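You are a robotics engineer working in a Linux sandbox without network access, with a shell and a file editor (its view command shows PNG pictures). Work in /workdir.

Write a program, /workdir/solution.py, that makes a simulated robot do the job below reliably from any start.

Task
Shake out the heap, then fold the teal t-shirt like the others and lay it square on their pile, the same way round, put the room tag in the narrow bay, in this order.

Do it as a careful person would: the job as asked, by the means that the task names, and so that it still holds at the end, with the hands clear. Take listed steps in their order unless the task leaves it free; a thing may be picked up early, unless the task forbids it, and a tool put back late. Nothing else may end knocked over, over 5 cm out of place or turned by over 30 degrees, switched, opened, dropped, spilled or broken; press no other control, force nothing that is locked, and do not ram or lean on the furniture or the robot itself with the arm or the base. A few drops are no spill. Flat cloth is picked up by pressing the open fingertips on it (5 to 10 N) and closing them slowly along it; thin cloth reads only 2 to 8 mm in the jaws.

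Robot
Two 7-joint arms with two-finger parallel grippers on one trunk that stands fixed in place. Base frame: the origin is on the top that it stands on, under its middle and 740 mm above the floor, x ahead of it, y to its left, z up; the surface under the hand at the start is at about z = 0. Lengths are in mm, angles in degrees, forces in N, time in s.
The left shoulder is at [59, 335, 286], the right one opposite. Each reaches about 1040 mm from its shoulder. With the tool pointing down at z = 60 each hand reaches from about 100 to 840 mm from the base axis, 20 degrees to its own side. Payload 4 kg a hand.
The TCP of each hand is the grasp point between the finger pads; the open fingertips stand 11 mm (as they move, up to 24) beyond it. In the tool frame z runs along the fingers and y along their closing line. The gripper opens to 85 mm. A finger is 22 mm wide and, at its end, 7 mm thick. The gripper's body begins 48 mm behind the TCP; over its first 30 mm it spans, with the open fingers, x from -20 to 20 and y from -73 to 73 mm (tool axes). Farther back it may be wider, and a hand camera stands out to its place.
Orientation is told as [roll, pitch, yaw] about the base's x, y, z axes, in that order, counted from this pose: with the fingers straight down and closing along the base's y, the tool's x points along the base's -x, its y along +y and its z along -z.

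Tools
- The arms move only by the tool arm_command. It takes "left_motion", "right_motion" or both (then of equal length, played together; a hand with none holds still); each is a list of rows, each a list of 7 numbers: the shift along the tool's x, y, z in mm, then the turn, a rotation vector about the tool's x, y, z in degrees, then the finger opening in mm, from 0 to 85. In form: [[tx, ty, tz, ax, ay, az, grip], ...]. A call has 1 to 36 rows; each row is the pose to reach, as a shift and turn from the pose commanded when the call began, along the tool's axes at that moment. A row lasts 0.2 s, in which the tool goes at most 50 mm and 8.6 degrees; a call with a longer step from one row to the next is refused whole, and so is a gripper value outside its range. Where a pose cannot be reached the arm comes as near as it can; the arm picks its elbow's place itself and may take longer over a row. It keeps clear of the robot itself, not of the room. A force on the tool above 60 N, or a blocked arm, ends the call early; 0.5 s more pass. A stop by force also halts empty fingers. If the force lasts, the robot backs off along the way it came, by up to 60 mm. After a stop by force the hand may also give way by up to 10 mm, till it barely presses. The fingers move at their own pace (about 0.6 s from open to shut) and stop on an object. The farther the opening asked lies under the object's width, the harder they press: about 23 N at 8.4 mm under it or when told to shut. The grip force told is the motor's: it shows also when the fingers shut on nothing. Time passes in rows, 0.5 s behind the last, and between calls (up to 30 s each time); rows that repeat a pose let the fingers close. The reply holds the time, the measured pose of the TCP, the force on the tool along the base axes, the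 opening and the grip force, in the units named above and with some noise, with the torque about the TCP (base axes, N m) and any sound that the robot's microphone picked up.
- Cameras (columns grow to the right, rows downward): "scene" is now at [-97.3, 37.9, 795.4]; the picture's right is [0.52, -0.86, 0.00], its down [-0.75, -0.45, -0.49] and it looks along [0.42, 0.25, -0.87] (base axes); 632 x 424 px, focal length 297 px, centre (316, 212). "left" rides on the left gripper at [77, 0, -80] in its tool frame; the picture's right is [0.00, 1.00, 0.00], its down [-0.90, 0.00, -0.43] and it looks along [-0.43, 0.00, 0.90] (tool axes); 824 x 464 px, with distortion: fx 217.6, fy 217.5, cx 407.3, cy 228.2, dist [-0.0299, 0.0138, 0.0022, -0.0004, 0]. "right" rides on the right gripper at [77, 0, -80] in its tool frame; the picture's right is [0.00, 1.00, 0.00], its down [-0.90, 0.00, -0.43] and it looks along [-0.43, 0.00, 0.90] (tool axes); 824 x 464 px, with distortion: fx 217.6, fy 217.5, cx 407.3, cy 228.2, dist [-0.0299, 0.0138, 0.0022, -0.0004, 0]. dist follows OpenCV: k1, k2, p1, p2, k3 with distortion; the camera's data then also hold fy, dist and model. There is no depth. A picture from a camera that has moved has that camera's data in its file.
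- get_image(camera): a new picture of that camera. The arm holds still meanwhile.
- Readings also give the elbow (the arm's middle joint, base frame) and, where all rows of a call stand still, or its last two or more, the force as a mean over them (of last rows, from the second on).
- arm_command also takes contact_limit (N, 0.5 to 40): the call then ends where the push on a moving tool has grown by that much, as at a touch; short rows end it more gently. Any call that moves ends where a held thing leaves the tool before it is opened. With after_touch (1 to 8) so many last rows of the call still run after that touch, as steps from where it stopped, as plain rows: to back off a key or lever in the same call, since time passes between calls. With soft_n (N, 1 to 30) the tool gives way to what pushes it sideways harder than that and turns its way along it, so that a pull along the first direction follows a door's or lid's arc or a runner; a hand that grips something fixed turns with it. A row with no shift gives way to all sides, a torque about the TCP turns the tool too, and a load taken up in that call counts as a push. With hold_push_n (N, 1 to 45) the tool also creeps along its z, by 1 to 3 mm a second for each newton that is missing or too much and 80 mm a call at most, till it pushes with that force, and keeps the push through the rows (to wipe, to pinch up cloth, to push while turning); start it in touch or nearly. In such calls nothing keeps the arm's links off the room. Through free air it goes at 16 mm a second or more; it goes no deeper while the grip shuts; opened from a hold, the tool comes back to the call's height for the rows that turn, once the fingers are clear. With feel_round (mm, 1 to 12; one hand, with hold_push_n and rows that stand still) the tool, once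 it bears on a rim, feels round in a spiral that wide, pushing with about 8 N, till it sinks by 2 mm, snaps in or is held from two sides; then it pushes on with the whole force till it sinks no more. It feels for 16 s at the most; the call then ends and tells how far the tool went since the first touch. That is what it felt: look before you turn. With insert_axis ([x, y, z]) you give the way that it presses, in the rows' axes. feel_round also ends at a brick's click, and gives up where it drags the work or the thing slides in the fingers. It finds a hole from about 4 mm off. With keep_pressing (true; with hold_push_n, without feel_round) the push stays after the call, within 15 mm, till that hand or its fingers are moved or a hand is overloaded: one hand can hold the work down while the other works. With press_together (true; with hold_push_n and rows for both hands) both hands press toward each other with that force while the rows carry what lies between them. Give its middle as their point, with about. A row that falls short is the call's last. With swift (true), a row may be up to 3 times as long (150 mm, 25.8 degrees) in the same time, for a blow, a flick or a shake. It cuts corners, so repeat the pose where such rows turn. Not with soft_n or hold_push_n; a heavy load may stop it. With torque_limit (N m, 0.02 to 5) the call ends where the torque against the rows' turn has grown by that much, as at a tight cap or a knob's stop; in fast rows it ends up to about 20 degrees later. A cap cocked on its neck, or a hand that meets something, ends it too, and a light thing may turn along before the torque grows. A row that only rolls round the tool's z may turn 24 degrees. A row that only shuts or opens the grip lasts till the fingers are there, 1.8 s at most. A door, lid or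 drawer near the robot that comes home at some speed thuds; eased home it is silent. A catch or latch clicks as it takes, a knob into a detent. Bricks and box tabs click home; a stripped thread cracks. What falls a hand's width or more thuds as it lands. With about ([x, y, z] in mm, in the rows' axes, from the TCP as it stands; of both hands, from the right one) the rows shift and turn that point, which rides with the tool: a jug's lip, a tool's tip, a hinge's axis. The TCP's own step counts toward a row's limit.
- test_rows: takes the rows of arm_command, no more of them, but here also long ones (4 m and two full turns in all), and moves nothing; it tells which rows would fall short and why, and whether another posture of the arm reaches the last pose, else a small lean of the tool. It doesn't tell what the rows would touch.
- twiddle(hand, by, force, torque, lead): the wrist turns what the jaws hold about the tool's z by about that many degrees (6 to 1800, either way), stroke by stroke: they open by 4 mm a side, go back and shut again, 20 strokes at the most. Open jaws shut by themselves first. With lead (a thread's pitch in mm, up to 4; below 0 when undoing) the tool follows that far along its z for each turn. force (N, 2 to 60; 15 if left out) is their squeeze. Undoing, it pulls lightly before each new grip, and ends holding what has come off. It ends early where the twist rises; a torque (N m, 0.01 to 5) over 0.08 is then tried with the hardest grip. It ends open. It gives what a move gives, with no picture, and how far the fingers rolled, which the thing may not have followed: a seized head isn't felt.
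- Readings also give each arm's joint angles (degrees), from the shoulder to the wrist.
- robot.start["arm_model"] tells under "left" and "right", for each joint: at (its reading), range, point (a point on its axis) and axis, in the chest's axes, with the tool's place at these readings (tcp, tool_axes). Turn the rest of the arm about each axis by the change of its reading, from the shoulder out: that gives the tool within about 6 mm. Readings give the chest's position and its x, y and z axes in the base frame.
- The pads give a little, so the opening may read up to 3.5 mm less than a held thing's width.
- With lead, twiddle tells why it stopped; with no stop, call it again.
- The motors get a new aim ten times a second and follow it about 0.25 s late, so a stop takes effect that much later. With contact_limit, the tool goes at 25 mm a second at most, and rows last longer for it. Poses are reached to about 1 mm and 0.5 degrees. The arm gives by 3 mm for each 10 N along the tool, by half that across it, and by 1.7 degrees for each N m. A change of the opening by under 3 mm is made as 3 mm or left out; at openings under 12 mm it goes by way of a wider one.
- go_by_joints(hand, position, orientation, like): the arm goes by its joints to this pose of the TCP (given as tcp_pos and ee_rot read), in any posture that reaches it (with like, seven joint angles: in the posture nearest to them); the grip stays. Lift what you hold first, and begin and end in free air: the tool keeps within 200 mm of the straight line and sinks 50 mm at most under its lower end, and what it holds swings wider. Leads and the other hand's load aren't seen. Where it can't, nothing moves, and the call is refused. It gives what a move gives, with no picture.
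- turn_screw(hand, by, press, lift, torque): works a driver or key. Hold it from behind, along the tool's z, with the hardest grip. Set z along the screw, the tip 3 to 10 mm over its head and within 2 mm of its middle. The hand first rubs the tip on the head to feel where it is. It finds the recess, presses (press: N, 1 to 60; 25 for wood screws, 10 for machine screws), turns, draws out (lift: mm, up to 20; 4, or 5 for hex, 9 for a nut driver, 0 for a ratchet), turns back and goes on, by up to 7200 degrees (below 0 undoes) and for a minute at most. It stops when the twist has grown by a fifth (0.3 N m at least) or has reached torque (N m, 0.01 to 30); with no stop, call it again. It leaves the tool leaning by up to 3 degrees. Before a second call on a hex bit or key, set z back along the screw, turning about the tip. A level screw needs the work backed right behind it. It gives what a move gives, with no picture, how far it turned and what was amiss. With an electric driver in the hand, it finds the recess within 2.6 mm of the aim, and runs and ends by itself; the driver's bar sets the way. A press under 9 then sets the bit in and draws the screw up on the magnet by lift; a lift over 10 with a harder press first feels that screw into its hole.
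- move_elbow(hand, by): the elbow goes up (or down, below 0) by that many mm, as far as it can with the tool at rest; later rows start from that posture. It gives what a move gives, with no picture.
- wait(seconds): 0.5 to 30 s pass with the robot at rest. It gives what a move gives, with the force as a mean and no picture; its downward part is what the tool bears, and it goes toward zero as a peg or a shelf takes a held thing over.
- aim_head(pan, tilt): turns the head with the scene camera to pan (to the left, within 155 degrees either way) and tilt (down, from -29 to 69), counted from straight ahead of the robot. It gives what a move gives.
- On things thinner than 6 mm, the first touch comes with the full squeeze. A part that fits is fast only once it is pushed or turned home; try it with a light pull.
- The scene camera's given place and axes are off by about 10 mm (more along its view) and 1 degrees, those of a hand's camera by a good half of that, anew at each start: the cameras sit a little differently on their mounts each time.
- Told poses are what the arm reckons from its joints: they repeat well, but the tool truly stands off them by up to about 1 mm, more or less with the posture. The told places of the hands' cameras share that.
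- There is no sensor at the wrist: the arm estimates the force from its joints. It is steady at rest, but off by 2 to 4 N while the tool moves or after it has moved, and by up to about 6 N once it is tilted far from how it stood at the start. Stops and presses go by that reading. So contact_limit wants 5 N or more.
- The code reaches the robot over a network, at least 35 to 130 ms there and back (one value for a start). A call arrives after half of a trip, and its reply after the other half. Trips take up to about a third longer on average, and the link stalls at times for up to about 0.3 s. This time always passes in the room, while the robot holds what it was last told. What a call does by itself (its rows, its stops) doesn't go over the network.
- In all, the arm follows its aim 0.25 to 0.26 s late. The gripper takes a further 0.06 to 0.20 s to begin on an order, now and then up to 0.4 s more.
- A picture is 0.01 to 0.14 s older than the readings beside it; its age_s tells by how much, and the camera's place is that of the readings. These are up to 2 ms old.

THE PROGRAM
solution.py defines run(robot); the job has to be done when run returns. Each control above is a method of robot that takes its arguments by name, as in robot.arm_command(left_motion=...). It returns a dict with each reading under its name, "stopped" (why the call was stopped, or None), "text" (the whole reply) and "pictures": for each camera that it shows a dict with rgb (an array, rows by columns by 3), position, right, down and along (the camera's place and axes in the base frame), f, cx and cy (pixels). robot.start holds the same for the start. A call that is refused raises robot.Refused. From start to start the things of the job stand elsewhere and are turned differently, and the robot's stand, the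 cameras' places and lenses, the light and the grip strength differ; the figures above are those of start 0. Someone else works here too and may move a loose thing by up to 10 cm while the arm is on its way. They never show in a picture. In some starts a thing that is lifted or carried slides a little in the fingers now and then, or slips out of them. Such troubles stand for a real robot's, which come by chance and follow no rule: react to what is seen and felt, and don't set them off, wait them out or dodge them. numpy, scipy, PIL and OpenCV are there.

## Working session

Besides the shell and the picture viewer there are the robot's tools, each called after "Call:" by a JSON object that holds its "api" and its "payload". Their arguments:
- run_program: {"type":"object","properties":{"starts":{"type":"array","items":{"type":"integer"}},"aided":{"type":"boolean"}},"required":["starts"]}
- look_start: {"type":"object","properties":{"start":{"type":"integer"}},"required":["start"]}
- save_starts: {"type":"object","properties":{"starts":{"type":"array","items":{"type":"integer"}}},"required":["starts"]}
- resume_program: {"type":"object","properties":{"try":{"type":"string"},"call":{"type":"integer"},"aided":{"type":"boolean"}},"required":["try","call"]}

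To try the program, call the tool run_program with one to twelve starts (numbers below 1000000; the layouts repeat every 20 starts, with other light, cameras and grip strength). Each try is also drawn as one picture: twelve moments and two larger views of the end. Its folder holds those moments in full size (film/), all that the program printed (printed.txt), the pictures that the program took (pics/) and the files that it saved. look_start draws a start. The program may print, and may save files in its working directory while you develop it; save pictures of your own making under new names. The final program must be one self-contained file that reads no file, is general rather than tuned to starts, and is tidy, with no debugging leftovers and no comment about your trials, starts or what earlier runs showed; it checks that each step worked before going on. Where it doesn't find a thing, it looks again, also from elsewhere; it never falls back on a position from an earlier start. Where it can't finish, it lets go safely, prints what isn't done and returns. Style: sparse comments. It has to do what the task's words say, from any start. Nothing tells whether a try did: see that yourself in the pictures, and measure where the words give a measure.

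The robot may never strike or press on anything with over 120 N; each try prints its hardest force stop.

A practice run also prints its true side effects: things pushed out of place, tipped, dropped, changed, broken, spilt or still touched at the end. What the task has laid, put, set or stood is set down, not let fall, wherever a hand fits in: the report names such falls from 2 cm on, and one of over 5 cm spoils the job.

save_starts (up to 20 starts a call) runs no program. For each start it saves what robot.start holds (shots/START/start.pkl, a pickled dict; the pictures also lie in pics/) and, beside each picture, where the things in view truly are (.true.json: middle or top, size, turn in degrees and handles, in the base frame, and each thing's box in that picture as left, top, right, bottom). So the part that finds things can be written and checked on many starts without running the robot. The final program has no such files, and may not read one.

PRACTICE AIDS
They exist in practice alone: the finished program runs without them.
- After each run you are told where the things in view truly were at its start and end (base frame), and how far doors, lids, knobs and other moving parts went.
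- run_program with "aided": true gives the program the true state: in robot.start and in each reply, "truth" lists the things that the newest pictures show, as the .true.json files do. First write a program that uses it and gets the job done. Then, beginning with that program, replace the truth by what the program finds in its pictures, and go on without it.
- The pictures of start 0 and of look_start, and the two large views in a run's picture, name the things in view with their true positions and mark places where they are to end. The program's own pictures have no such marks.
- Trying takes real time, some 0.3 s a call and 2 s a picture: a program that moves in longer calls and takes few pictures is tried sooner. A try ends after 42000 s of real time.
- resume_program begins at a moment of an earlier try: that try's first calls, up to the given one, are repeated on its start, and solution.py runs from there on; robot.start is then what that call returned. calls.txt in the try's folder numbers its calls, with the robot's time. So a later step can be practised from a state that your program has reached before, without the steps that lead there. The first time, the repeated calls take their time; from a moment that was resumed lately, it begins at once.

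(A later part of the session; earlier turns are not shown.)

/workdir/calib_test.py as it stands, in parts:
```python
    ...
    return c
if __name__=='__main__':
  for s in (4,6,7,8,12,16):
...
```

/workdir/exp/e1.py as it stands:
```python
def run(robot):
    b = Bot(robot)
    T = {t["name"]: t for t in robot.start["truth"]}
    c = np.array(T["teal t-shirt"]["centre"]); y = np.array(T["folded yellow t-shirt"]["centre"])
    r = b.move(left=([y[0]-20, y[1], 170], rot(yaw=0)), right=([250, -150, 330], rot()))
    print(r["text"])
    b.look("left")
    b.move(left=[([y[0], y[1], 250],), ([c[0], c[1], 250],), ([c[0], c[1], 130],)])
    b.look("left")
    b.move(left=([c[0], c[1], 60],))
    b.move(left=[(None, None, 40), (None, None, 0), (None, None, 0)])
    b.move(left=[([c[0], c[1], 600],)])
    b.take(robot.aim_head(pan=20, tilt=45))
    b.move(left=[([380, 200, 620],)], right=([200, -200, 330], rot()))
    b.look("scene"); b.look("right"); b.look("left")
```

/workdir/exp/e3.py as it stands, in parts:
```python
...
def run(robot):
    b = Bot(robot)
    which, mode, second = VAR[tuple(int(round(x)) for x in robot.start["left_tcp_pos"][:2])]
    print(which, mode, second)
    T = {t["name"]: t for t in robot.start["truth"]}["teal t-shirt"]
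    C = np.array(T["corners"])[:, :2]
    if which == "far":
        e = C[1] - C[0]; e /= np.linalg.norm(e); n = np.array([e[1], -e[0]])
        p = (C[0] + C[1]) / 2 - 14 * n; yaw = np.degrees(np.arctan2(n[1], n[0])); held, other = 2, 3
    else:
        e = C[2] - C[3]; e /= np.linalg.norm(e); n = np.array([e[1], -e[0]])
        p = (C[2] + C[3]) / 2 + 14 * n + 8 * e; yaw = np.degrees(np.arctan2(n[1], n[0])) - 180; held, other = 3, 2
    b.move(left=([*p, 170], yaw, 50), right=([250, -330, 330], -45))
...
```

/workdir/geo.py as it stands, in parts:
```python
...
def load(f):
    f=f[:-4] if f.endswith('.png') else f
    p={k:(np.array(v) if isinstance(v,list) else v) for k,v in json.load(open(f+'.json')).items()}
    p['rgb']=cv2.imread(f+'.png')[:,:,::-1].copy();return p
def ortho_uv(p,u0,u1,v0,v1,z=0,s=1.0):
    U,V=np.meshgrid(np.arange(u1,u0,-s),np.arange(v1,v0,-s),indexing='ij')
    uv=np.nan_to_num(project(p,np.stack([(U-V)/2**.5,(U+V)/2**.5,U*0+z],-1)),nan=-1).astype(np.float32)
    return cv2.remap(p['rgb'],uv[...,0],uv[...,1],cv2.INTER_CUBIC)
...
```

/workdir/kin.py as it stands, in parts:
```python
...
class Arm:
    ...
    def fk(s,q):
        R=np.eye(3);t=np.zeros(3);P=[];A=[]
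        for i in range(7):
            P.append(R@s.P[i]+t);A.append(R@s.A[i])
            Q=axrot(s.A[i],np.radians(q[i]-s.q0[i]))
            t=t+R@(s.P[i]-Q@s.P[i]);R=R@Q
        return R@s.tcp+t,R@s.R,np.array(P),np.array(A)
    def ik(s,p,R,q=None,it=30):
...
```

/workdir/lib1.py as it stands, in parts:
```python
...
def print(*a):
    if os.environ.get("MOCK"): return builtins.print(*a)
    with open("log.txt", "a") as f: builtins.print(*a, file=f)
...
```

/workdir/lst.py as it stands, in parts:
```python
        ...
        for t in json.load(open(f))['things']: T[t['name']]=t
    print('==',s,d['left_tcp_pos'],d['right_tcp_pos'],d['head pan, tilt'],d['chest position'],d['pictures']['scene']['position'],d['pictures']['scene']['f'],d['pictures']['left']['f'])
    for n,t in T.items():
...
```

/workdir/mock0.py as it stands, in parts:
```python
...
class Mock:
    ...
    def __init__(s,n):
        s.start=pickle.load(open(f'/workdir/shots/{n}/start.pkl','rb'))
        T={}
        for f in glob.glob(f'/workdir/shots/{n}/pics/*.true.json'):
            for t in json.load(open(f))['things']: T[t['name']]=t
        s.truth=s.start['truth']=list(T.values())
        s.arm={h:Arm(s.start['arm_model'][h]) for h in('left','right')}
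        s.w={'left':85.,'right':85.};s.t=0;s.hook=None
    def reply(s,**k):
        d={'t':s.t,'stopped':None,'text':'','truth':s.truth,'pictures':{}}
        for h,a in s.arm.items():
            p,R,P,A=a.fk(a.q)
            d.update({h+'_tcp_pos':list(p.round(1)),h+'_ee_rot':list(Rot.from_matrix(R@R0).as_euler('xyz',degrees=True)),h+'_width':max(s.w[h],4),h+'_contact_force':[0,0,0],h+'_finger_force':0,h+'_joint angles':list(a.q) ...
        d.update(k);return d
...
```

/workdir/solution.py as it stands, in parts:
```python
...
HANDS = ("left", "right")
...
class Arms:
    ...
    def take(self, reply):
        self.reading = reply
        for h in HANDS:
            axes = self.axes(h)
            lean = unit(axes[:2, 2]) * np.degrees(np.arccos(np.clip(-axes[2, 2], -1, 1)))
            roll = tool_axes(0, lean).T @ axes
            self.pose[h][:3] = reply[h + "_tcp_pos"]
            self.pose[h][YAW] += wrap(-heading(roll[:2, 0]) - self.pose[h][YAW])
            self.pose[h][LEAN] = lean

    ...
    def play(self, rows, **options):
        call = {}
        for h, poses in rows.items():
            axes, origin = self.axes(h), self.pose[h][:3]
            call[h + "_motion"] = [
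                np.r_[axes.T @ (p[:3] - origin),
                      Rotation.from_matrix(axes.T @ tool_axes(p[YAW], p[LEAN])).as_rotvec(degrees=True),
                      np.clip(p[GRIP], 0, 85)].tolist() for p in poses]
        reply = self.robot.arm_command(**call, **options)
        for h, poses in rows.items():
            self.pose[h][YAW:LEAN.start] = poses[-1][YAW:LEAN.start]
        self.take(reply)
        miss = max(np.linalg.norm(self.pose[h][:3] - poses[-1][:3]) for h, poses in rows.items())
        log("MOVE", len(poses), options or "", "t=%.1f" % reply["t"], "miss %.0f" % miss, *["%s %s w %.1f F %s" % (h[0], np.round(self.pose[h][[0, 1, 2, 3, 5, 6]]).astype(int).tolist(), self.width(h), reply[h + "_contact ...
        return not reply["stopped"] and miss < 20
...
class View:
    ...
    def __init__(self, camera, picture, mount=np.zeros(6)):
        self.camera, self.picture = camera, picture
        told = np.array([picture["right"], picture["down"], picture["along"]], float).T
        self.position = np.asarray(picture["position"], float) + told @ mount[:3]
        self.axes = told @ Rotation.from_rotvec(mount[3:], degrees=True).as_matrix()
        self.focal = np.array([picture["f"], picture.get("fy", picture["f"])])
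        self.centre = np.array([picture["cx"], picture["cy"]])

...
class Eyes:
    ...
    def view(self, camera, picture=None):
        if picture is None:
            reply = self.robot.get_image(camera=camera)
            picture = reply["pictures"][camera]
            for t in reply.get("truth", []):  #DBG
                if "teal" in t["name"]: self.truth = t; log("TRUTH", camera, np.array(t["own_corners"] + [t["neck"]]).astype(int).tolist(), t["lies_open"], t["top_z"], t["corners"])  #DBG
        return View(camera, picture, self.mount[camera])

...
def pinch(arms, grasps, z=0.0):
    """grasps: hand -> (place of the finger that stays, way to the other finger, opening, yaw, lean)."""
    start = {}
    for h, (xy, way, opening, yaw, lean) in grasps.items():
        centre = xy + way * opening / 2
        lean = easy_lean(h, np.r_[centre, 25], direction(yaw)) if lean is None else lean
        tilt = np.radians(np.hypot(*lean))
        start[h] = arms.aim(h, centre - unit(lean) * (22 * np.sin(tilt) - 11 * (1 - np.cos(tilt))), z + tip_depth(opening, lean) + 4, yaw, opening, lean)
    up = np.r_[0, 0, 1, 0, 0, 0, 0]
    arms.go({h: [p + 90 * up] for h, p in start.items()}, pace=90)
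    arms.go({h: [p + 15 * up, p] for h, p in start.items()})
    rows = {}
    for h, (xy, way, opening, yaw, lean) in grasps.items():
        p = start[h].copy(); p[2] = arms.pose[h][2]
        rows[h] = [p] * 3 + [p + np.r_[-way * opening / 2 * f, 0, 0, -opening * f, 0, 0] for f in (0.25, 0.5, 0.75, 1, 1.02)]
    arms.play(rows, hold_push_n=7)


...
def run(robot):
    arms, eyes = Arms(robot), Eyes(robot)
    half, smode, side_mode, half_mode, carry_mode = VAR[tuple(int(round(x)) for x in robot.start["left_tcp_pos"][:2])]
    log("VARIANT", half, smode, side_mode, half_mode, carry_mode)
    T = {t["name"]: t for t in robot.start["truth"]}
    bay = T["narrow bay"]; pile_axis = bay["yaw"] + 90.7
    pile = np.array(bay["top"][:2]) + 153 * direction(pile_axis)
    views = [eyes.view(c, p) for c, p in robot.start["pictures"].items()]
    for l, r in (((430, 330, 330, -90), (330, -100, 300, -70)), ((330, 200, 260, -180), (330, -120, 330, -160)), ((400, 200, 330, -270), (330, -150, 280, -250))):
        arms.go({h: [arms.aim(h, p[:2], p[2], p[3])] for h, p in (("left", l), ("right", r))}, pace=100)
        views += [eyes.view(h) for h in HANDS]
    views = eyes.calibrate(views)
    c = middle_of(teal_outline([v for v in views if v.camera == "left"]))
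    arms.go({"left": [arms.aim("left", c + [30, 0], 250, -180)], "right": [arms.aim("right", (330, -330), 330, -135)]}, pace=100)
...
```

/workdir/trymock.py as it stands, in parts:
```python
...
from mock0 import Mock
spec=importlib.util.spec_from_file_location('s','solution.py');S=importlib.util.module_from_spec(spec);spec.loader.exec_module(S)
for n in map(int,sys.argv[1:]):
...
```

View /workdir/start0/pics/000_scene.png

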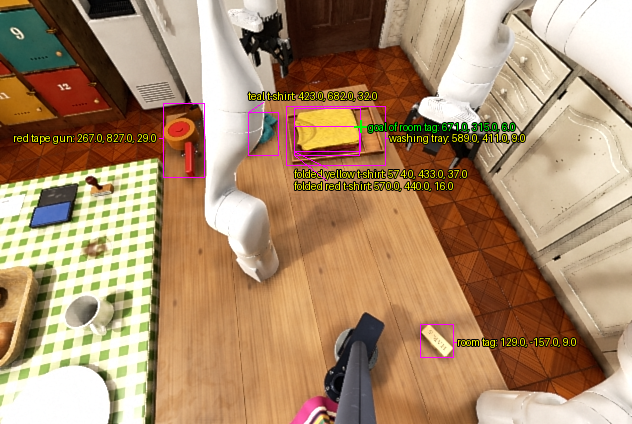

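```bash
cd /workdir; cat > mock1.py <<'EOF'
"""Offline stand-in: kinematics + single-layer PBD cloth + crude renderer. For logic tests only."""
import pickle,json,glob,sys,os,numpy as np,cv2
from kin import *
R0=np.diag([-1.,1,-1])
EDGE={0:-335,3:-435,11:-435,18:-435,**{k:-385 for k in(1,2,5,9,10,15,17,19)},**{k:-485 for k in(4,6,7,8,12,16,13,14)}}
def uv(u,v): return np.array([u-v,u+v])/2**.5
def dirn(a): return np.array([np.cos(np.radians(a)),np.sin(np.radians(a))])
SHAPE=np.array([(-157,-208),(157,-208),(157,45),(185,15),(232,68),(150,175),(54,208),(30,192),(-30,192),(-54,208),(-150,175),(-232,68),(-185,15),(-157,45)],np.float32)
class Cloth:
    def __init__(s,h=15.6):
        I,J=np.meshgrid(np.arange(-15,16),np.arange(-13,14),indexing='ij');P=np.stack([I*h,J*16.],-1)
        ok=np.array([[cv2.pointPolygonTest(SHAPE,tuple(map(float,p)),True)>-6 for p in r] for r in P])
        idx=-np.ones(ok.shape,int);idx[ok]=np.arange(ok.sum());s.rest=P[ok];s.sets=[]
        def at(di,dj): return np.pad(idx,2,constant_values=-1)[2+di:2+di+ok.shape[0],2+dj:2+dj+ok.shape[1]]
        for di,dj,k in((1,0,1),(0,1,1),(1,1,.12),(1,-1,.12),(2,0,.002),(0,2,.002)):
            B=at(di,dj);m=ok&(B>=0);c=((I//max(di,1)) if di else (J//dj))%2
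            for par in(0,1):
                a,b=idx[m&(c==par)],B[m&(c==par)];s.sets.append((a,b,np.linalg.norm(s.rest[a]-s.rest[b],axis=1),k))
        q=np.stack([idx,at(1,0),at(1,1),at(0,1)],-1).reshape(-1,4);t=np.vstack([q[:,[0,1,2]],q[:,[0,2,3]],q[:,[0,1,3]],q[:,[1,2,3]]]);s.tri=t[(t>=0).all(1)]
        s.x=np.c_[s.rest,np.ones(len(s.rest))];s.v=s.x*0;s.pins={};s.floor=lambda x:np.ones(len(x));s.calm=0
        near=lambda p:int(np.argmin(np.linalg.norm(s.rest-p,axis=1)))
        s.own=[near(p) for p in((-157,-208),(157,-208),(232,68),(-232,68))];s.neck=near((0,192))
    def step(s,T,targets):
        n=int(T*600);dt=T/n;x,v=s.x,s.v
        ids=np.concatenate([s.pins[h][0] for h in targets]+[np.zeros(0,int)]).astype(int)
        if not len(ids) and s.calm>2: return
        a0=x[ids].copy();a1=np.vstack([targets[h] for h in targets]+[np.zeros((0,3))])
        for k in range(n):
            if k%10==0: fl=s.floor(x)
            v[:,2]-=9810*dt;v*=1-4*dt;p=x+v*dt;goal=a0+(a1-a0)*(k+1)/n;p[ids]=goal
            for a,b,L,st in s.sets:
                d=p[b]-p[a];l=np.sqrt((d*d).sum(1))+1e-9;d*=(st*.5*(1-L/l))[:,None];p[a]+=d;p[b]-=d
                if st==1:p[ids]=goal
            pen=np.maximum(fl-p[:,2],0);p[:,2]+=np.minimum(pen,2);t=p[:,:2]-x[:,:2];l=np.sqrt((t*t).sum(1))+1e-9
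            p[:,:2]-=t*np.minimum(1,1.2*np.minimum(pen,1)/l)[:,None];p[ids]=goal
            v=(p-x)/dt;x=p
        s.x,s.v=x,v;s.calm=0 if len(ids) else s.calm+1
class Mock:
    class Refused(Exception):pass
    def __init__(s,n,seed=0):
        s.rng=np.random.default_rng(n+seed);n%=20
        s.start=pickle.load(open(f'/workdir/shots/{n}/start.pkl','rb'));s.T={}
        for f in glob.glob(f'/workdir/shots/{n}/pics/*.true.json'):
            for t in json.load(open(f))['things']: s.T[t['name']]=t
        s.arm={h:Arm(s.start['arm_model'][h]) for h in('left','right')}
        s.w={'left':85.,'right':85.};s.t=0;s.swept={h:set() for h in s.w};s.tagheld=None;s.edge=EDGE[n];s.awake=0;s.drop=None
        s.scene=dict(s.start['pictures']['scene']);s.head=np.array(s.start['head pan, tilt'],float)
        g=lambda sx,sy:cv2.GaussianBlur(s.rng.normal(size=(1400,1400)).astype(np.float32),(0,0),sx,sigmaY=sy)
        a,b=g(1.5,9),g(3,3);s.tex=np.clip(np.array([205,155,105.])*(1+.05*a/a.std()+.03*b/b.std())[...,None],0,255).astype(np.uint8)
        c=s.cloth=Cloth();H=np.array(s.T['teal t-shirt']['centre'][:2]);own=np.array(s.T['teal t-shirt']['own_corners'])[:,:2]
        e=(own[2]-own[3])/np.linalg.norm(own[2]-own[3]);f=np.array([-e[1],e[0]]);r=c.rest
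        px=r[:,0]*.47;py=r[:,1]*.25-15*(abs(r[:,0])>150)
        c.x=np.c_[H+px[:,None]*e+py[:,None]*f,16+13*np.sin(r[:,0]/9)*np.sin(r[:,1]/7.3)*(abs(r[:,0])<170)];c.calm=9;c.floor=s.height
        s.start=dict(s.start);s.start['pictures']={k:s.render(k) for k in s.start['pictures']};s.start['truth']=s.truth()
    def boxes(s):
        T=s.T;t=T['washing tray'];b=T['narrow bay'];out=[(t['centre'][:2],t['size'][:2],t['yaw'],0,18,(190,125,70)),(b['top'][:2],b['size'],b['yaw'],17,18,(165,105,58))]
        for k,c in(('folded red t-shirt',(170,35,35)),('folded yellow t-shirt',(230,190,45)),('red tape gun',(200,60,25)),('room tag',(240,225,170))):
            if k in T: t=T[k];out.append((t['centre'][:2],t['size'][:2],t['yaw'],*t['foot_top_z'],c))
        return out
    def height(s,x):
        z=np.ones(len(x))
        for c,sz,yaw,z0,z1,_ in s.boxes()[:4]:
            d=dirn(yaw);q=x[:,:2]-c;m=(abs(q@d)<sz[0]/2)&(abs(q@[-d[1],d[0]])<sz[1]/2);z[m]=np.maximum(z[m],z1+1)
        z[(x[:,1]-x[:,0])/2**.5<s.edge]=-740
        return z
    def truth(s):
        c=s.cloth;t=s.T['teal t-shirt'];t.update(centre=c.x.mean(0).round().tolist(),own_corners=c.x[c.own].round().tolist(),neck=c.x[c.neck].round().tolist(),top_z=c.x[:,2].max().round(),lies_open=0)
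        return [dict(t) for t in s.T.values()]
    def render(s,cam):
        if cam=='scene': p=dict(s.scene)
        else:
            x,R=s.arm[cam].fk(s.arm[cam].q)[:2];a=np.radians(25.5)
            p=dict(position=x+R@[77,0,-80],right=R@[0,1,0],down=R@[-np.cos(a),0,-np.sin(a)],along=R@[-np.sin(a),0,np.cos(a)],f=217.6,fy=217.6,cx=407.,cy=228.,dist=[0.]*5,rgb=np.zeros((464,824,3)))
        H,W=p['rgb'].shape[:2];A=np.array([p['right'],p['down'],p['along']],float);o=np.array(p['position'],float)
        U,V=np.meshgrid((np.arange(W)-p['cx'])/p['f'],(np.arange(H)-p['cy'])/p['f']);d=np.stack([U,V,U*0+1],-1)@A
        k=-o[2]/np.minimum(d[...,2],-1e-3);X,Y=o[0]+k*d[...,0],o[1]+k*d[...,1];u,v=(X+Y)/2**.5,(Y-X)/2**.5
        im=cv2.remap(s.tex,np.float32(np.clip(v+700,0,1399)),np.float32(np.clip(u+350,0,1399)),1)
        im[(v<s.edge)|(u>930)|(u<-350)]=(120,50,18);im[v>s.edge+860]=(170,200,110)
        def pr(P):
            q=(np.asarray(P,float)-o)@A.T;z=np.maximum(q[...,2:],5);return np.int32(np.clip(q[...,:2]/z*p['f']+[p['cx'],p['cy']],-5000,5000)*8),q[...,2]
        for c,sz,yaw,z0,z1,col in s.boxes():
            e=dirn(yaw);f=np.array([-e[1],e[0]]);C=np.array([c+a*sz[0]/2*e+b*sz[1]/2*f for a,b in((1,1),(1,-1),(-1,-1),(-1,1))])
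            lo,dl=pr(np.c_[C,[z0]*4]);hi,_=pr(np.c_[C,[z1]*4])
            if dl.min()<5: continue
            cv2.fillConvexPoly(im,cv2.convexHull(np.vstack([lo,hi])),[.8*x for x in col],cv2.LINE_AA,3);cv2.fillConvexPoly(im,hi,col,cv2.LINE_AA,3)
        c=s.cloth;P,dep=pr(c.x);t=c.tri;N=np.cross(c.x[t[:,1]]-c.x[t[:,0]],c.x[t[:,2]]-c.x[t[:,0]]);sh=.6+.4*abs(N[:,2])/(np.linalg.norm(N,axis=1)+1e-9)
        for i in np.argsort(c.x[t,2].mean(1)):
            if dep[t[i]].min()>10: cv2.fillConvexPoly(im,P[t[i]],(25*sh[i],130*sh[i],135*sh[i]),8,3)
        if cam!='scene': im[int(228+.22*217):,200:620]=20
        p['rgb']=im;return p
    def reply(s,**k):
        d={'t':s.t,'stopped':None,'text':'','truth':s.truth(),'pictures':{},'head pan, tilt':list(s.head)}
        for h,a in s.arm.items():
            p,R,P,A=a.fk(a.q);held=s.cloth.pins.get(h)
            w=max(s.w[h],0.1 if held is None else 2.4);w=max(w,s.tagheld[1]) if s.tagheld and s.tagheld[0]==h else w
            d.update({h+'_tcp_pos':list(p.round(1)),h+'_ee_rot':list(Rot.from_matrix(R@R0).as_euler('xyz',degrees=True)),h+'_width':w,h+'_contact_force':[0,0,0],h+'_finger_force':23 if w>s.w[h] else 0,h+'_joint angles':list(a.q),h+'_elbow':list(P[3])})
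        d.update(k);return d
    def tick(s,T):
        c=s.cloth;tg={}
        for h,a in s.arm.items():
            p,R=a.fk(a.q)[:2];w=s.w[h];tip=p+R[:,2]*(np.sqrt(57.15**2-(w/2-5.2)**2)-32.9);q=(c.x-tip)@R
            low=tip[2]<s.height(tip[None])[0]+14
            if s.drop and s.t>s.drop[1] and h==s.drop[0] and h in c.pins: print('  MOCK slip',h);del c.pins[h];s.drop=None
            if h in c.pins:
                if w>10: del c.pins[h]
            elif w>8: s.swept[h]=(s.swept[h] if low else set())|(set(np.flatnonzero((abs(q[:,0])<13)&(abs(q[:,1])<w/2+4)&(q[:,2]<14)&(q[:,2]>-45))) if low else set())
            elif s.swept[h]:
                ids=np.array(sorted(s.swept[h]));s.swept[h]=set();y=q[ids,1]
                c.pins[h]=(ids,np.c_[q[ids,0],(y-y.mean())*.15,-3-.7*(np.ptp(y)/2-abs(y-(y.max()+y.min())/2))])
            if h in c.pins: tg[h]=tip+c.pins[h][1]@R.T
            t=s.T['room tag'];g=(np.array(t['centre'])-p)@R;e=np.r_[dirn(t['yaw']),0];ww=75*abs(e@R[:,1])+32*abs(np.cross([0,0,1],e)@R[:,1])
            if s.tagheld and s.tagheld[0]==h:
                cen=p+R@s.tagheld[2];e=R@s.tagheld[3];t.update(centre=cen.tolist(),yaw=np.degrees(np.arctan2(e[1],e[0])),foot_top_z=[cen[2]-8.5,cen[2]+8.5])
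                if w>s.tagheld[1]: s.tagheld=None;print('  MOCK tag let go',cen.round(),round(t['yaw']),'bay',s.T['narrow bay']);t['foot_top_z']=[max(z,19) for z in t['foot_top_z']] if cen[2]>12 else t['foot_top_z']
            elif not s.tagheld and abs(g[0])<16 and abs(g[1])<45 and -10<g[2]<30 and w<ww: g[1]=0;s.tagheld=(h,ww,g,e@R)
            if np.hypot(*tip[:2])<75: print('  !!MAST',h,tip.round())
        if len(tg)==2:
            (a,_),(b,_)=c.pins['left'],c.pins['right'];ex=np.linalg.norm(tg['left'].mean(0)-tg['right'].mean(0))-np.linalg.norm(c.rest[a][:,None]-c.rest[b],axis=-1).min()
            if ex>25: print('  !!STRETCH',round(ex))
        (pl,Rl),(pr,Rr)=[a.fk(a.q)[:2] for a in s.arm.values()]
        B=np.array([[0,0,0],[0,45,-60],[0,-45,-60],[75,0,-90],[0,0,-130],[0,0,-220],[0,0,-310]]);r=np.array([15,30,30,32,48,48,50])
        gap=(np.linalg.norm((pl+B@Rl.T)[:,None]-(pr+B@Rr.T),axis=-1)-r[:,None]-r).min()
        if gap<10: print('  !!HANDS',round(gap),pl.round(),pr.round())
        s.awake+=T*(bool(tg) or c.calm<=2);c.step(T,tg);s.t+=T
    def arm_command(s,left_motion=None,right_motion=None,**kw):
        M={h:m for h,m in(('left',left_motion),('right',right_motion)) if m}
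        base={h:s.arm[h].fk(s.arm[h].q)[:2] for h in M};n=len(list(M.values())[0]);assert n<=36 and all(len(m)==n for m in M.values())
        k=3 if kw.get('swift') else 1;worst={};assert not(kw.get('swift') and kw.get('hold_push_n'))
        for h,m in M.items():
            m=np.array([[0]*7]+m);assert np.linalg.norm(np.diff(m[:,:3],axis=0),axis=1).max()<=50*k;assert 0<=m[:,6].min() and m[:,6].max()<=85
            r=Rot.from_rotvec(m[:,3:6],degrees=True);d=(r[:-1].inv()*r[1:]).as_rotvec(degrees=True)
            assert np.linalg.norm(d,axis=1).max()<=8.6*k,d
        for i in range(n):
            for h,m in M.items():
                p=base[h][0]+base[h][1]@m[i][:3];R=base[h][1]@Rot.from_rotvec(m[i][3:6],degrees=True).as_matrix()
                if kw.get('hold_push_n'): p=p+R[:,2]*(p[2]-s.height(p[None])[0]-22*-R[2,2])/-R[2,2]
                a=s.arm[h];q,e,er,P=a.ik(p,R);dq=np.abs(q-a.q).max();a.q=q;s.w[h]=m[i][6]
                if e>3 or er>2 or dq>25*k: worst[h]=(i,n,p.round(),round(e),round(er),round(dq),q.round())
            s.tick(.2)
        for h,w in worst.items():print('  !!SHORT',h,*w)
        s.tick(.4);s.tick(.4)
        return s.reply()
    def get_image(s,camera): s.tick(.15);return dict(stopped=None,text='',truth=s.truth(),pictures={camera:s.render(camera)})
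    def aim_head(s,pan,tilt):
        def F(p,t): return Rot.from_euler('yz',[t,p],degrees=True).as_matrix()
        Q=F(pan,tilt)@F(*s.head).T;Z=F(pan-s.head[0],0);s.head=np.array([pan,tilt],float)
        for k in('right','down','along'): s.scene[k]=Q@s.scene[k]
        s.tick(1);return s.reply()
    def wait(s,seconds): s.tick(seconds);return s.reply()
if __name__=='__main__':
    import importlib.util,shutil
    for n in map(int,sys.argv[1:]):
        d=os.environ['MOCK']=f'/tmp/mock{n}';shutil.rmtree(d,True);os.makedirs(d)
        spec=importlib.util.spec_from_file_location('s',os.environ.get('SOL','solution.py'));S=importlib.util.module_from_spec(spec);spec.loader.exec_module(S)
        m=Mock(n)
        if os.environ.get('DROP'): h,t=os.environ['DROP'].split(',');m.drop=(h,float(t))
        S.run(m);print('== start',n,'t %.0f awake %.0f'%(m.t,m.awake))
EOF
time python3 mock1.py 3 2>&1 | cut -c1-220 | tail -60
```

```text
MOVE 3  t=71.8 miss 0 r [224, 178, 30, -151, -13, -7] w 38.0 F [0, 0, 0] l [361, 254, 28, -151, 0, 0] w 38.0 F [0, 0, 0] 
  !!HANDS -21 [361. 254.  23.] [223. 177.  22.]
  !!HANDS -21 [361. 254.  23.] [223. 177.  22.]
  !!HANDS -21 [361. 254.  23.] [223. 177.  22.]
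  !!HANDS -21 [363. 250.  23.] [225. 173.  22.]
  !!HANDS -21 [366. 245.  23.] [227. 169.  22.]
  !!HANDS -21 [368. 241.  23.] [230. 165.  22.]
  !!HANDS -21 [370. 237.  23.] [232. 161.  22.]
  !!HANDS -21 [370. 237.  23.] [232. 160.  22.]
  !!HANDS -21 [370. 237.  23.] [232. 160.  22.]
  !!HANDS -21 [370. 237.  23.] [232. 160.  22.]
MOVE 8 {'hold_push_n': 7} t=74.2 miss 8 r [232, 160, 22, -151, -13, -7] w 2.4 F [0, 0, 0] l [370, 237, 23, -151, 0, 0] w 2.4 F [0, 0, 0] 
  !!HANDS -22 [371. 236.  29.] [233. 160.  28.]
  !!HANDS -22 [372. 234.  36.] [234. 157.  35.]
  !!HANDS -22 [374. 230.  40.] [236. 153.  40.]
  !!HANDS -22 [377. 225.  40.] [239. 148.  40.]
  !!HANDS -22 [379. 220.  39.] [242. 143.  39.]
  !!HANDS -22 [381. 217.  36.] [244. 139.  36.]
  !!HANDS -22 [382. 215.  33.] [245. 138.  33.]
  !!HANDS -21 [382. 215.  31.] [245. 137.  30.]
  !!HANDS -21 [382. 215.  31.] [245. 137.  30.]
  !!HANDS -21 [382. 215.  31.] [245. 137.  30.]
MOVE 8  t=76.6 miss 0 r [245, 137, 30, -151, -13, -7] w 2.4 F [0, 0, 0] l [382, 215, 31, -151, 0, 0] w 2.4 F [0, 0, 0] 
  !!HANDS -21 [387. 207.  31.] [249. 130.  30.]
  !!HANDS -21 [391. 199.  31.] [254. 122.  30.]
  !!HANDS -21 [391. 199.  32.] [254. 122.  31.]
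  !!HANDS -21 [391. 199.  51.] [254. 122.  50.]
  !!HANDS -21 [391. 199.  97.] [254. 122.  96.]
  !!HANDS -21 [391. 199.  97.] [254. 122.  96.]
  !!HANDS -21 [391. 199.  97.] [254. 122.  96.]
MOVE 5  t=78.4 miss 0 l [391, 199, 97, -151, 0, 0] w 36.0 F [0, 0, 0] r [254, 122, 96, -151, -13, -7] w 36.0 F [0, 0, 0] 
  !!HANDS -22 [391. 199. 160.] [254. 122. 160.]
  !!HANDS -25 [376. 203. 212.] [304.  88. 212.]
MOVE 5 {'swift': True} t=80.2 miss 0 l [329, 215, 370, -151, 0, 0] w 36.0 F [0, 0, 0] r [456, -12, 370, -151, 0, 0] w 36.0 F [0, 0, 0] 
TRUTH left [[252, -33, 1], [194, 182, 1], [411, 243, 1], [448, 81, 1], [478, 177, 1]] 0 26.0 [[617.0, 566.0, 9.0], [617.0, 656.0, 2.0], [396.0, 678.0, 3.0], [398.0, 621.0, 4.0]]
TRUTH right [[252, -33, 1], [194, 182, 1], [411, 243, 1], [448, 81, 1], [478, 177, 1]] 0 26.0 [[617.0, 566.0, 9.0], [617.0, 656.0, 2.0], [396.0, 678.0, 3.0], [398.0, 621.0, 4.0]]
strip x [(-348, np.float64(-96.0), np.float64(15.0)), (-286, np.float64(-105.0), np.float64(142.0)), (-224, np.float64(-105.0), np.float64(131.0)), (-163, np.float64(-109.0), np.float64(120.0)), (-101, np.float64(-117.0)
MOVE 5 {'swift': True} t=82.3 miss 0 l [220, 108, 121, -241, 3, -5] w 38.0 F [0, 0, 0] r [259, -31, 122, -241, -9, 16] w 38.0 F [0, 0, 0] 
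MOVE 3  t=83.7 miss 0 l [220, 108, 31, -241, 3, -5] w 38.0 F [0, 0, 0] r [260, -31, 32, -241, -9, 16] w 38.0 F [0, 0, 0] 
MOVE 8 {'hold_push_n': 7} t=86.1 miss 11 l [237, 117, 23, -241, 3, -5] w 2.4 F [0, 0, 0] r [275, -18, 22, -241, -9, 16] w 2.4 F [0, 0, 0] 
MOVE 10  t=88.9 miss 0 l [353, 182, 37, -241, 3, -5] w 2.4 F [0, 0, 0] r [449, 79, 36, -241, -9, 16] w 2.4 F [0, 0, 0] 
MOVE 5  t=90.7 miss 0 l [369, 191, 103, -241, 3, -5] w 36.0 F [0, 0, 0] r [464, 88, 102, -241, -9, 16] w 36.0 F [0, 0, 0] 
MOVE 6 {'swift': True} t=92.7 miss 0 l [385, 271, 300, -151, 0, 0] w 36.0 F [0, 0, 0] r [512, 44, 300, -151, 0, 0] w 36.0 F [0, 0, 0] 
TRUTH left [[436, 86, 1], [286, 209, 1], [411, 243, 1], [448, 81, 1], [478, 177, 1]] 0 28.0 [[617.0, 566.0, 9.0], [617.0, 656.0, 2.0], [396.0, 678.0, 3.0], [398.0, 621.0, 4.0]]
TRUTH right [[436, 86, 1], [286, 209, 1], [411, 243, 1], [448, 81, 1], [478, 177, 1]] 0 28.0 [[617.0, 566.0, 9.0], [617.0, 656.0, 2.0], [396.0, 678.0, 3.0], [398.0, 621.0, 4.0]]
package x -125.7065625781128 137.57844476226637 y -245.6630096164922 0.17142651520747187
MOVE 5 {'swift': True} t=94.8 miss 0 r [300, -330, 300, -151, 0, 0] w 36.0 F [0, 0, 0] 
MOVE 5 {'swift': True} t=96.6 miss 0 l [320, 100, 122, -241, 0, 0] w 42.0 F [0, 0, 0] 
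MOVE 3  t=98.0 miss 0 l [320, 100, 32, -241, 0, 0] w 42.0 F [0, 0, 0] 
MOVE 8 {'hold_push_n': 7} t=100.4 miss 9 l [339, 110, 23, -241, 0, 0] w 2.4 F [0, 0, 0] 
MOVE 13 {'swift': True} t=103.8 miss 0 l [502, 478, 320, -318, 0, 0] w 2.4 F [0, 0, 0] 
TRUTH right [[505, 487, 119], [510, 514, 135], [502, 456, 24], [530, 487, 30], [481, 430, 40]] 0 306.0 [[617.0, 566.0, 9.0], [617.0, 656.0, 2.0], [396.0, 678.0, 3.0], [398.0, 621.0, 4.0]]
TRUTH scene [[503, 476, 119], [509, 507, 134], [502, 453, 24], [528, 495, 30], [486, 435, 39]] 0 306.0 [[617.0, 566.0, 9.0], [617.0, 656.0, 2.0], [396.0, 678.0, 3.0], [398.0, 621.0, 4.0]]
MOVE 13  t=107.5 miss 0 l [682, 276, 84, -318, 0, 0] w 2.4 F [0, 0, 0] 
MOVE 5  t=109.3 miss 0 l [696, 261, 150, -318, 0, 0] w 42.0 F [0, 0, 0] 
MOVE 3 {'swift': True} t=110.7 miss 0 l [608, 348, 260, -318, 0, 0] w 42.0 F [0, 0, 0] 
TRUTH left [[564, 408, 49], [619, 416, 49], [600, 476, 49], [536, 398, 49], [515, 373, 61]] 0 82.0 [[617.0, 566.0, 9.0], [617.0, 656.0, 2.0], [396.0, 678.0, 3.0], [398.0, 621.0, 4.0]]
TRUTH right [[564, 408, 49], [619, 416, 49], [600, 476, 49], [536, 398, 49], [515, 373, 61]] 0 82.0 [[617.0, 566.0, 9.0], [617.0, 656.0, 2.0], [396.0, 678.0, 3.0], [398.0, 621.0, 4.0]]
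final -102.87548208857677 135.40603349102318 -69.03383640298132 84.53085684738576
== start 3 t 111 awake 56
real	0m23.779s
user	0m23.826s
sys	0m0.591s
```

```bash
cd /workdir; python3 - <<'EOF'
import re
s=open('mock1.py').read()
s=s.replace("if gap<10: print('  !!HANDS',round(gap),pl.round(),pr.round())","if gap<10: s.warn['HANDS']=min(s.warn.get('HANDS',(99,)),(round(gap),pl.round().tolist(),pr.round().tolist()))")
s=s.replace("if ex>25: print('  !!STRETCH',round(ex))","if ex>25: s.warn['STRETCH']=max(s.warn.get('STRETCH',0),round(ex))")
s=s.replace("print('  !!MAST',h,tip.round())","s.warn['MAST']=(h,tip.round())")
s=s.replace("        s.tick(.4);s.tick(.4)\n","        s.tick(.4);s.tick(.4)\n        if s.warn: print('  !!',s.warn);s.warn={}\n")
s=s.replace("s.drop=None\n        s.scene","s.drop=None;s.warn={}\n        s.scene")
open('mock1.py','w').write(s)
EOF
cat > msheet.py <<'EOF'
import sys,glob,cv2,numpy as np,os
# contact sheet of the program's map snaps, turned so that u is up and v is left
def rot(im,u0=-60,u1=900,v0=-540,v1=360,s=2.4):
    U,V=np.meshgrid(np.arange(u1,u0,-s),np.arange(v1,v0,-s),indexing='ij');X,Y=(U-V)/2**.5,(U+V)/2**.5
    return cv2.remap(im,np.float32((Y+600)/1.5),np.float32((X+150)/1.5),cv2.INTER_AREA)
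def make(fs,out,cols=4,**k):
    ims=[]
    for f in fs:
        r=rot(cv2.imread(f),**k);cv2.putText(r,f.split('/')[-2][-7:]+' '+os.path.basename(f)[:-4],(4,14),0,0.45,(255,255,255),1);ims.append(r)
    while len(ims)%cols: ims.append(ims[0]*0)
    cv2.imwrite(out,np.vstack([np.hstack(ims[i:i+cols]) for i in range(0,len(ims),cols)]))
if __name__=='__main__':
    make([f for f in sorted(glob.glob(sys.argv[1]+'/s[0-9]*.jpg')) if not f.endswith('R.jpg')],'view/a.png',5,s=3)
EOF
python3 mock1.py 3 2>&1 | grep -v '^TRUTH' | cut -c1-200 | head -32; python3 msheet.py /tmp/mock3
```

```text
VARIANT 125 along out hem fold
MOVE 5 {'swift': True} t=1.8 miss 0 l [430, 330, 330, -90, 0, 0] w 85.0 F [0, 0, 0] r [330, -100, 300, -70, 0, 0] w 85.0 F [0, 0, 0] 
MOVE 5 {'swift': True} t=3.9 miss 0 l [330, 200, 260, -180, 0, 0] w 85.0 F [0, 0, 0] r [330, -120, 330, -160, 0, 0] w 85.0 F [0, 0, 0] 
MOVE 5 {'swift': True} t=6.0 miss 0 l [400, 200, 330, -270, 0, 0] w 85.0 F [0, 0, 0] r [330, -150, 280, -250, 0, 0] w 85.0 F [0, 0, 0] 
CALIB 1540 0.02 [[-0.04, -0.06, -0.06, -0.01, 0.0, 0.0], [0.02, 0.08, -0.02, 0.01, -0.0, 0.0], [-0.18, -0.27, -0.02, -0.02, 0.01, 0.0]]
MOVE 6 {'swift': True} t=8.3 miss 0 l [547, 641, 250, -180, 0, 0] w 85.0 F [0, 0, 0] r [330, -330, 330, -135, 0, 0] w 85.0 F [0, 0, 0] 
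MOVE 2 {'swift': True} t=9.7 miss 0 l [589, 604, 118, -183, 0, 0] w 50.0 F [0, 0, 0] 
MOVE 3  t=11.1 miss 0 l [589, 604, 28, -183, 0, 0] w 50.0 F [0, 0, 0] 
MOVE 8 {'hold_push_n': 7} t=13.4 miss 5 l [590, 629, 23, -183, 0, 0] w 2.4 F [0, 0, 0] 
MOVE 24 {'swift': True} t=19.0 miss 0 l [339, -71, 500, -183, 5, -7] w 2.4 F [0, 0, 0] 
MOVE 12 {'swift': True} t=22.2 miss 0 l [339, 424, 55, -183, 0, 0] w 2.4 F [0, 0, 0] r [339, -41, 230, -90, 0, 0] w 85.0 F [0, 0, 0] 
span 412.3972327882541
MOVE 2 {'swift': True} t=23.6 miss 0 r [343, 13, 118, -89, 0, 0] w 40.0 F [0, 0, 0] 
MOVE 3  t=25.0 miss 0 r [344, 13, 28, -89, 0, 0] w 40.0 F [0, 0, 0] 
  !! {'STRETCH': 30}
MOVE 8 {'hold_push_n': 7} t=27.4 miss 5 r [364, 13, 23, -89, 0, 0] w 2.4 F [0, 0, 0] 
MOVE 18 {'swift': True} t=31.8 miss 0 l [127, 92, 330, -228, 0, 0] w 2.4 F [0, 0, 0] r [410, -191, 330, -45, 0, 0] w 2.4 F [0, 0, 0] 
MOVE 13  t=35.2 miss 0 l [371, 336, 30, -228, 0, 0] w 2.4 F [0, 0, 0] r [654, 53, 30, -45, 0, 0] w 2.4 F [0, 0, 0] 
MOVE 5  t=37.0 miss 0 l [371, 336, 96, -228, 0, 0] w 50.0 F [0, 0, 0] r [654, 53, 96, -45, 0, 0] w 50.0 F [0, 0, 0] 
MOVE 6 {'swift': True} t=39.0 miss 0 l [297, 198, 370, -135, 0, 0] w 50.0 F [0, 0, 0] r [481, 14, 370, -135, 0, 0] w 50.0 F [0, 0, 0] 
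MOVE 4 {'swift': True} t=41.0 miss 0 l [360, 314, 118, -199, 0, 0] w 36.0 F [0, 0, 0] r [280, 92, 118, -199, 0, 0] w 36.0 F [0, 0, 0] 
MOVE 3  t=42.4 miss 0 l [360, 314, 28, -199, 0, 0] w 36.0 F [0, 0, 0] r [280, 92, 28, -199, 0, 0] w 36.0 F [0, 0, 0] 
MOVE 8 {'hold_push_n': 7} t=44.9 miss 5 l [354, 296, 23, -199, 0, 0] w 2.4 F [0, 0, 0] r [286, 109, 23, -199, 0, 0] w 2.4 F [0, 0, 0] 
MOVE 18 {'swift': True} t=49.3 miss 0 l [131, -18, 410, -135, 0, 0] w 2.4 F [0, 0, 0] r [272, -159, 410, -135, 0, 0] w 2.4 F [0, 0, 0] 
MOVE 16  t=53.3 miss 0 l [432, 282, 26, -135, 0, 0] w 2.4 F [0, 0, 0] r [572, 142, 26, -135, 0, 0] w 2.4 F [0, 0, 0] 
MOVE 5  t=55.2 miss 0 l [419, 295, 91, -135, 0, 0] w 36.0 F [0, 0, 0] r [585, 129, 91, -135, 0, 0] w 36.0 F [0, 0, 0] 
MOVE 4 {'swift': True} t=56.8 miss 0 l [297, 198, 370, -135, 0, 0] w 36.0 F [0, 0, 0] r [481, 14, 370, -135, 0, 0] w 36.0 F [0, 0, 0] 
length 362.75083984635205 width 265.68073208531473 axis 29.22696745307271 mid -4.603915260738333
side -1 {'right': (np.float64(103.59847628422943), np.float64(-340.7508398463521)), 'left': (np.float64(103.81704126789984), np.float64(-243.54216088694244))}
  !! {'HANDS': (-34, [379.0, -22.0, 118.0], [294.0, -69.0, 118.0])}
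MOVE 4 {'swift': True} t=58.7 miss 0 r [294, -69, 118, -151, 0, 0] w 38.0 F [0, 0, 0] l [379, -22, 118, -151, 0, 0] w 38.0 F [0, 0, 0] 
  !! {'HANDS': (-34, [379.0, -22.0, 28.0], [294.0, -69.0, 28.0])}
```

View /workdir/view/a.png

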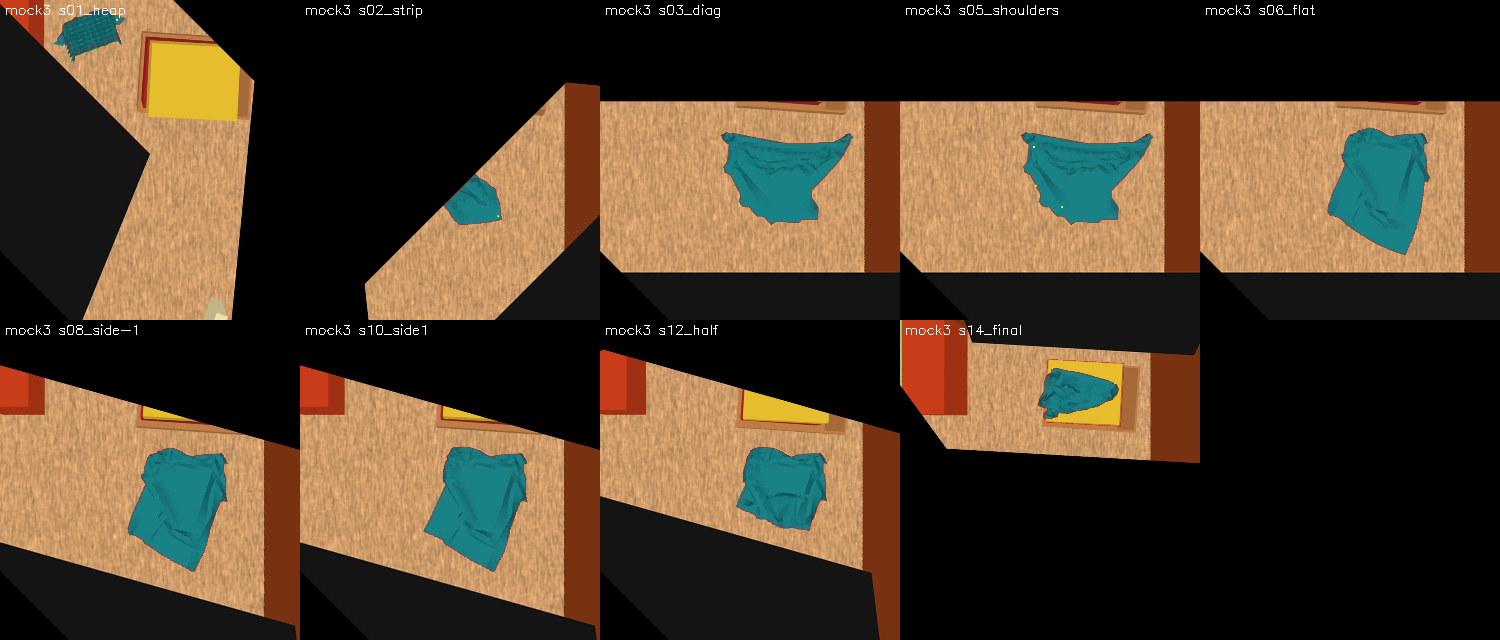

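```bash
cd /workdir; sed -i 's/(1,1,.12),(1,-1,.12),(2,0,.002),(0,2,.002)/(1,1,.8),(1,-1,.8),(2,0,.01),(0,2,.01)/' mock1.py
(python3 mock1.py 3 11 18 > /tmp/a.txt 2>&1 &  python3 mock1.py 4 8 12 > /tmp/b.txt 2>&1; wait); cat /tmp/a.txt /tmp/b.txt | grep -v '^TRUTH\|^MOVE\|^CALIB\|^strip' | cut -c1-200; python3 - <<'EOF'
import sys;sys.path.insert(0,'/workdir')
import msheet,glob
fs=[f for n in (3,11,18,4,8,12) for f in sorted(glob.glob(f'/tmp/mock{n}/s[0-9]*.jpg')) if not f.endswith('R.jpg') and any(k in f for k in('shoulders','flat','side1','half','final'))]
msheet.make(fs,'/workdir/view/a.png',10,s=6)
EOF
```

```text
VARIANT 125 along out hem fold
span 383.76601027694284
length 388.3196647183848 width 185.16464300297758 axis 38.492725045051046 mid 19.254233843753333
side -1 {'right': (np.float64(130.22670321130522), np.float64(-158.63584847239056)), 'left': (np.float64(148.6563072529565), np.float64(-125.81176916415441))}
  !! {'HANDS': (-62, [516.0, 42.0, 118.0], [479.0, 36.0, 118.0])}
  !! {'HANDS': (-62, [516.0, 42.0, 28.0], [479.0, 36.0, 28.0])}
  !! {'HANDS': (-62, [504.0, 58.0, 23.0], [467.0, 52.0, 23.0])}
  !! {'HANDS': (-64, [454.0, 121.0, 66.0], [434.0, 93.0, 54.0])}
  !! {'HANDS': (-62, [426.0, 156.0, 31.0], [412.0, 121.0, 31.0])}
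  !! {'HANDS': (-62, [426.0, 156.0, 160.0], [412.0, 121.0, 160.0])}
Traceback (most recent call last):
  File "/workdir/mock1.py", line 158, in <module>
    S.run(m);print('== start',n,'t %.0f awake %.0f'%(m.t,m.awake))
    ~~~~~^^^
  File "/workdir/solution.py", line 494, in run
    hem_y = y[x > 110].min() + 22
            ~~~~~~~~~~~~~~^^
ValueError: zero-size array to reduction operation minimum which has no identity
Traceback (most recent call last):
  File "/workdir/mock1.py", line 156, in <module>
    m=Mock(n)
  File "/workdir/mock1.py", line 54, in __init__
    s.start=dict(s.start);s.start['pictures']={k:s.render(k) for k in s.start['pictures']};s.start['truth']=s.truth()
                                                 ~~~~~~~~^^^
  File "/workdir/mock1.py", line 81, in render
    for c,sz,yaw,z0,z1,col in s.boxes():
                              ~~~~~~~^^
  File "/workdir/mock1.py", line 56, in boxes
    T=s.T;t=T['washing tray'];b=T['narrow bay'];out=[(t['centre'][:2],t['size'][:2],t['yaw'],0,18,(190,125,70)),(b['top'][:2],b['size'],b['yaw'],17,18,(165,105,58))]
            ~^^^^^^^^^^^^^^^^
KeyError: 'washing tray'
```

View /workdir/view/a.png

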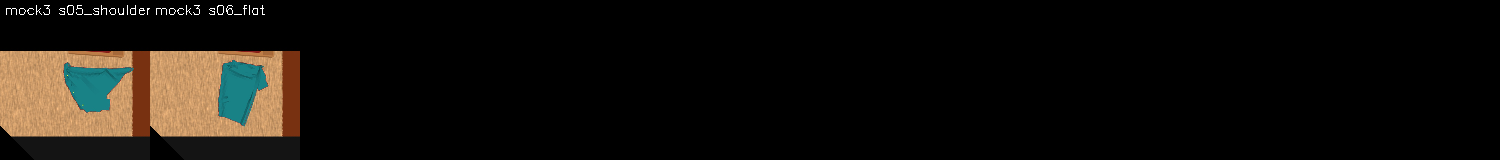

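```bash
cd /workdir; python3 - <<'EOF'
import json,glob,numpy as np,cv2,geo
for n in range(20):
    T={}
    for f in glob.glob(f'shots/{n}/pics/*.true.json'):
        for t in json.load(open(f))['things']: T[t['name']]=t
    print(n,[k[:6] for k in ('narrow bay','washing tray','folded yellow t-shirt','room tag','red tape gun','teal t-shirt') if k not in T],end='; ')
ims=[]
for n in (4,6,7,8,12,16):
    fs=sorted(glob.glob(f'runs/005_start{n}/pics/*_left.png'))[-1:]+sorted(glob.glob(f'runs/005_start{n}/pics/*_right.png'))[-1:]
    for f in fs:
        p=geo.load(f);im=geo.ortho_uv(p,0,620,-520,100,3,1.7)[:,:,::-1].copy();cv2.putText(im,f[9:],(4,14),0,.45,(255,255,255));ims.append(im)
cv2.imwrite('view/a.png',np.vstack([np.hstack(ims[i:i+4]) for i in (0,4,8)]))
EOF
grep -h VARIANT runs/005_start*/log.txt; for n in 4 6 7 8 12 16; do echo $n; grep -i 'truth\|open' runs/005_start$n/log.txt | tail -1 | cut -c1-250; done
```

```text
0 []; 1 []; 2 ['washin']; 3 []; 4 ['washin']; 5 ['red ta']; 6 ['washin']; 7 []; 8 ['washin', 'folded']; 9 []; 10 []; 11 ['washin']; 12 []; 13 []; 14 []; 15 []; 16 ['washin', 'folded']; 17 ['red ta']; 18 []; 19 []; 4
6
7
8
12
16
```

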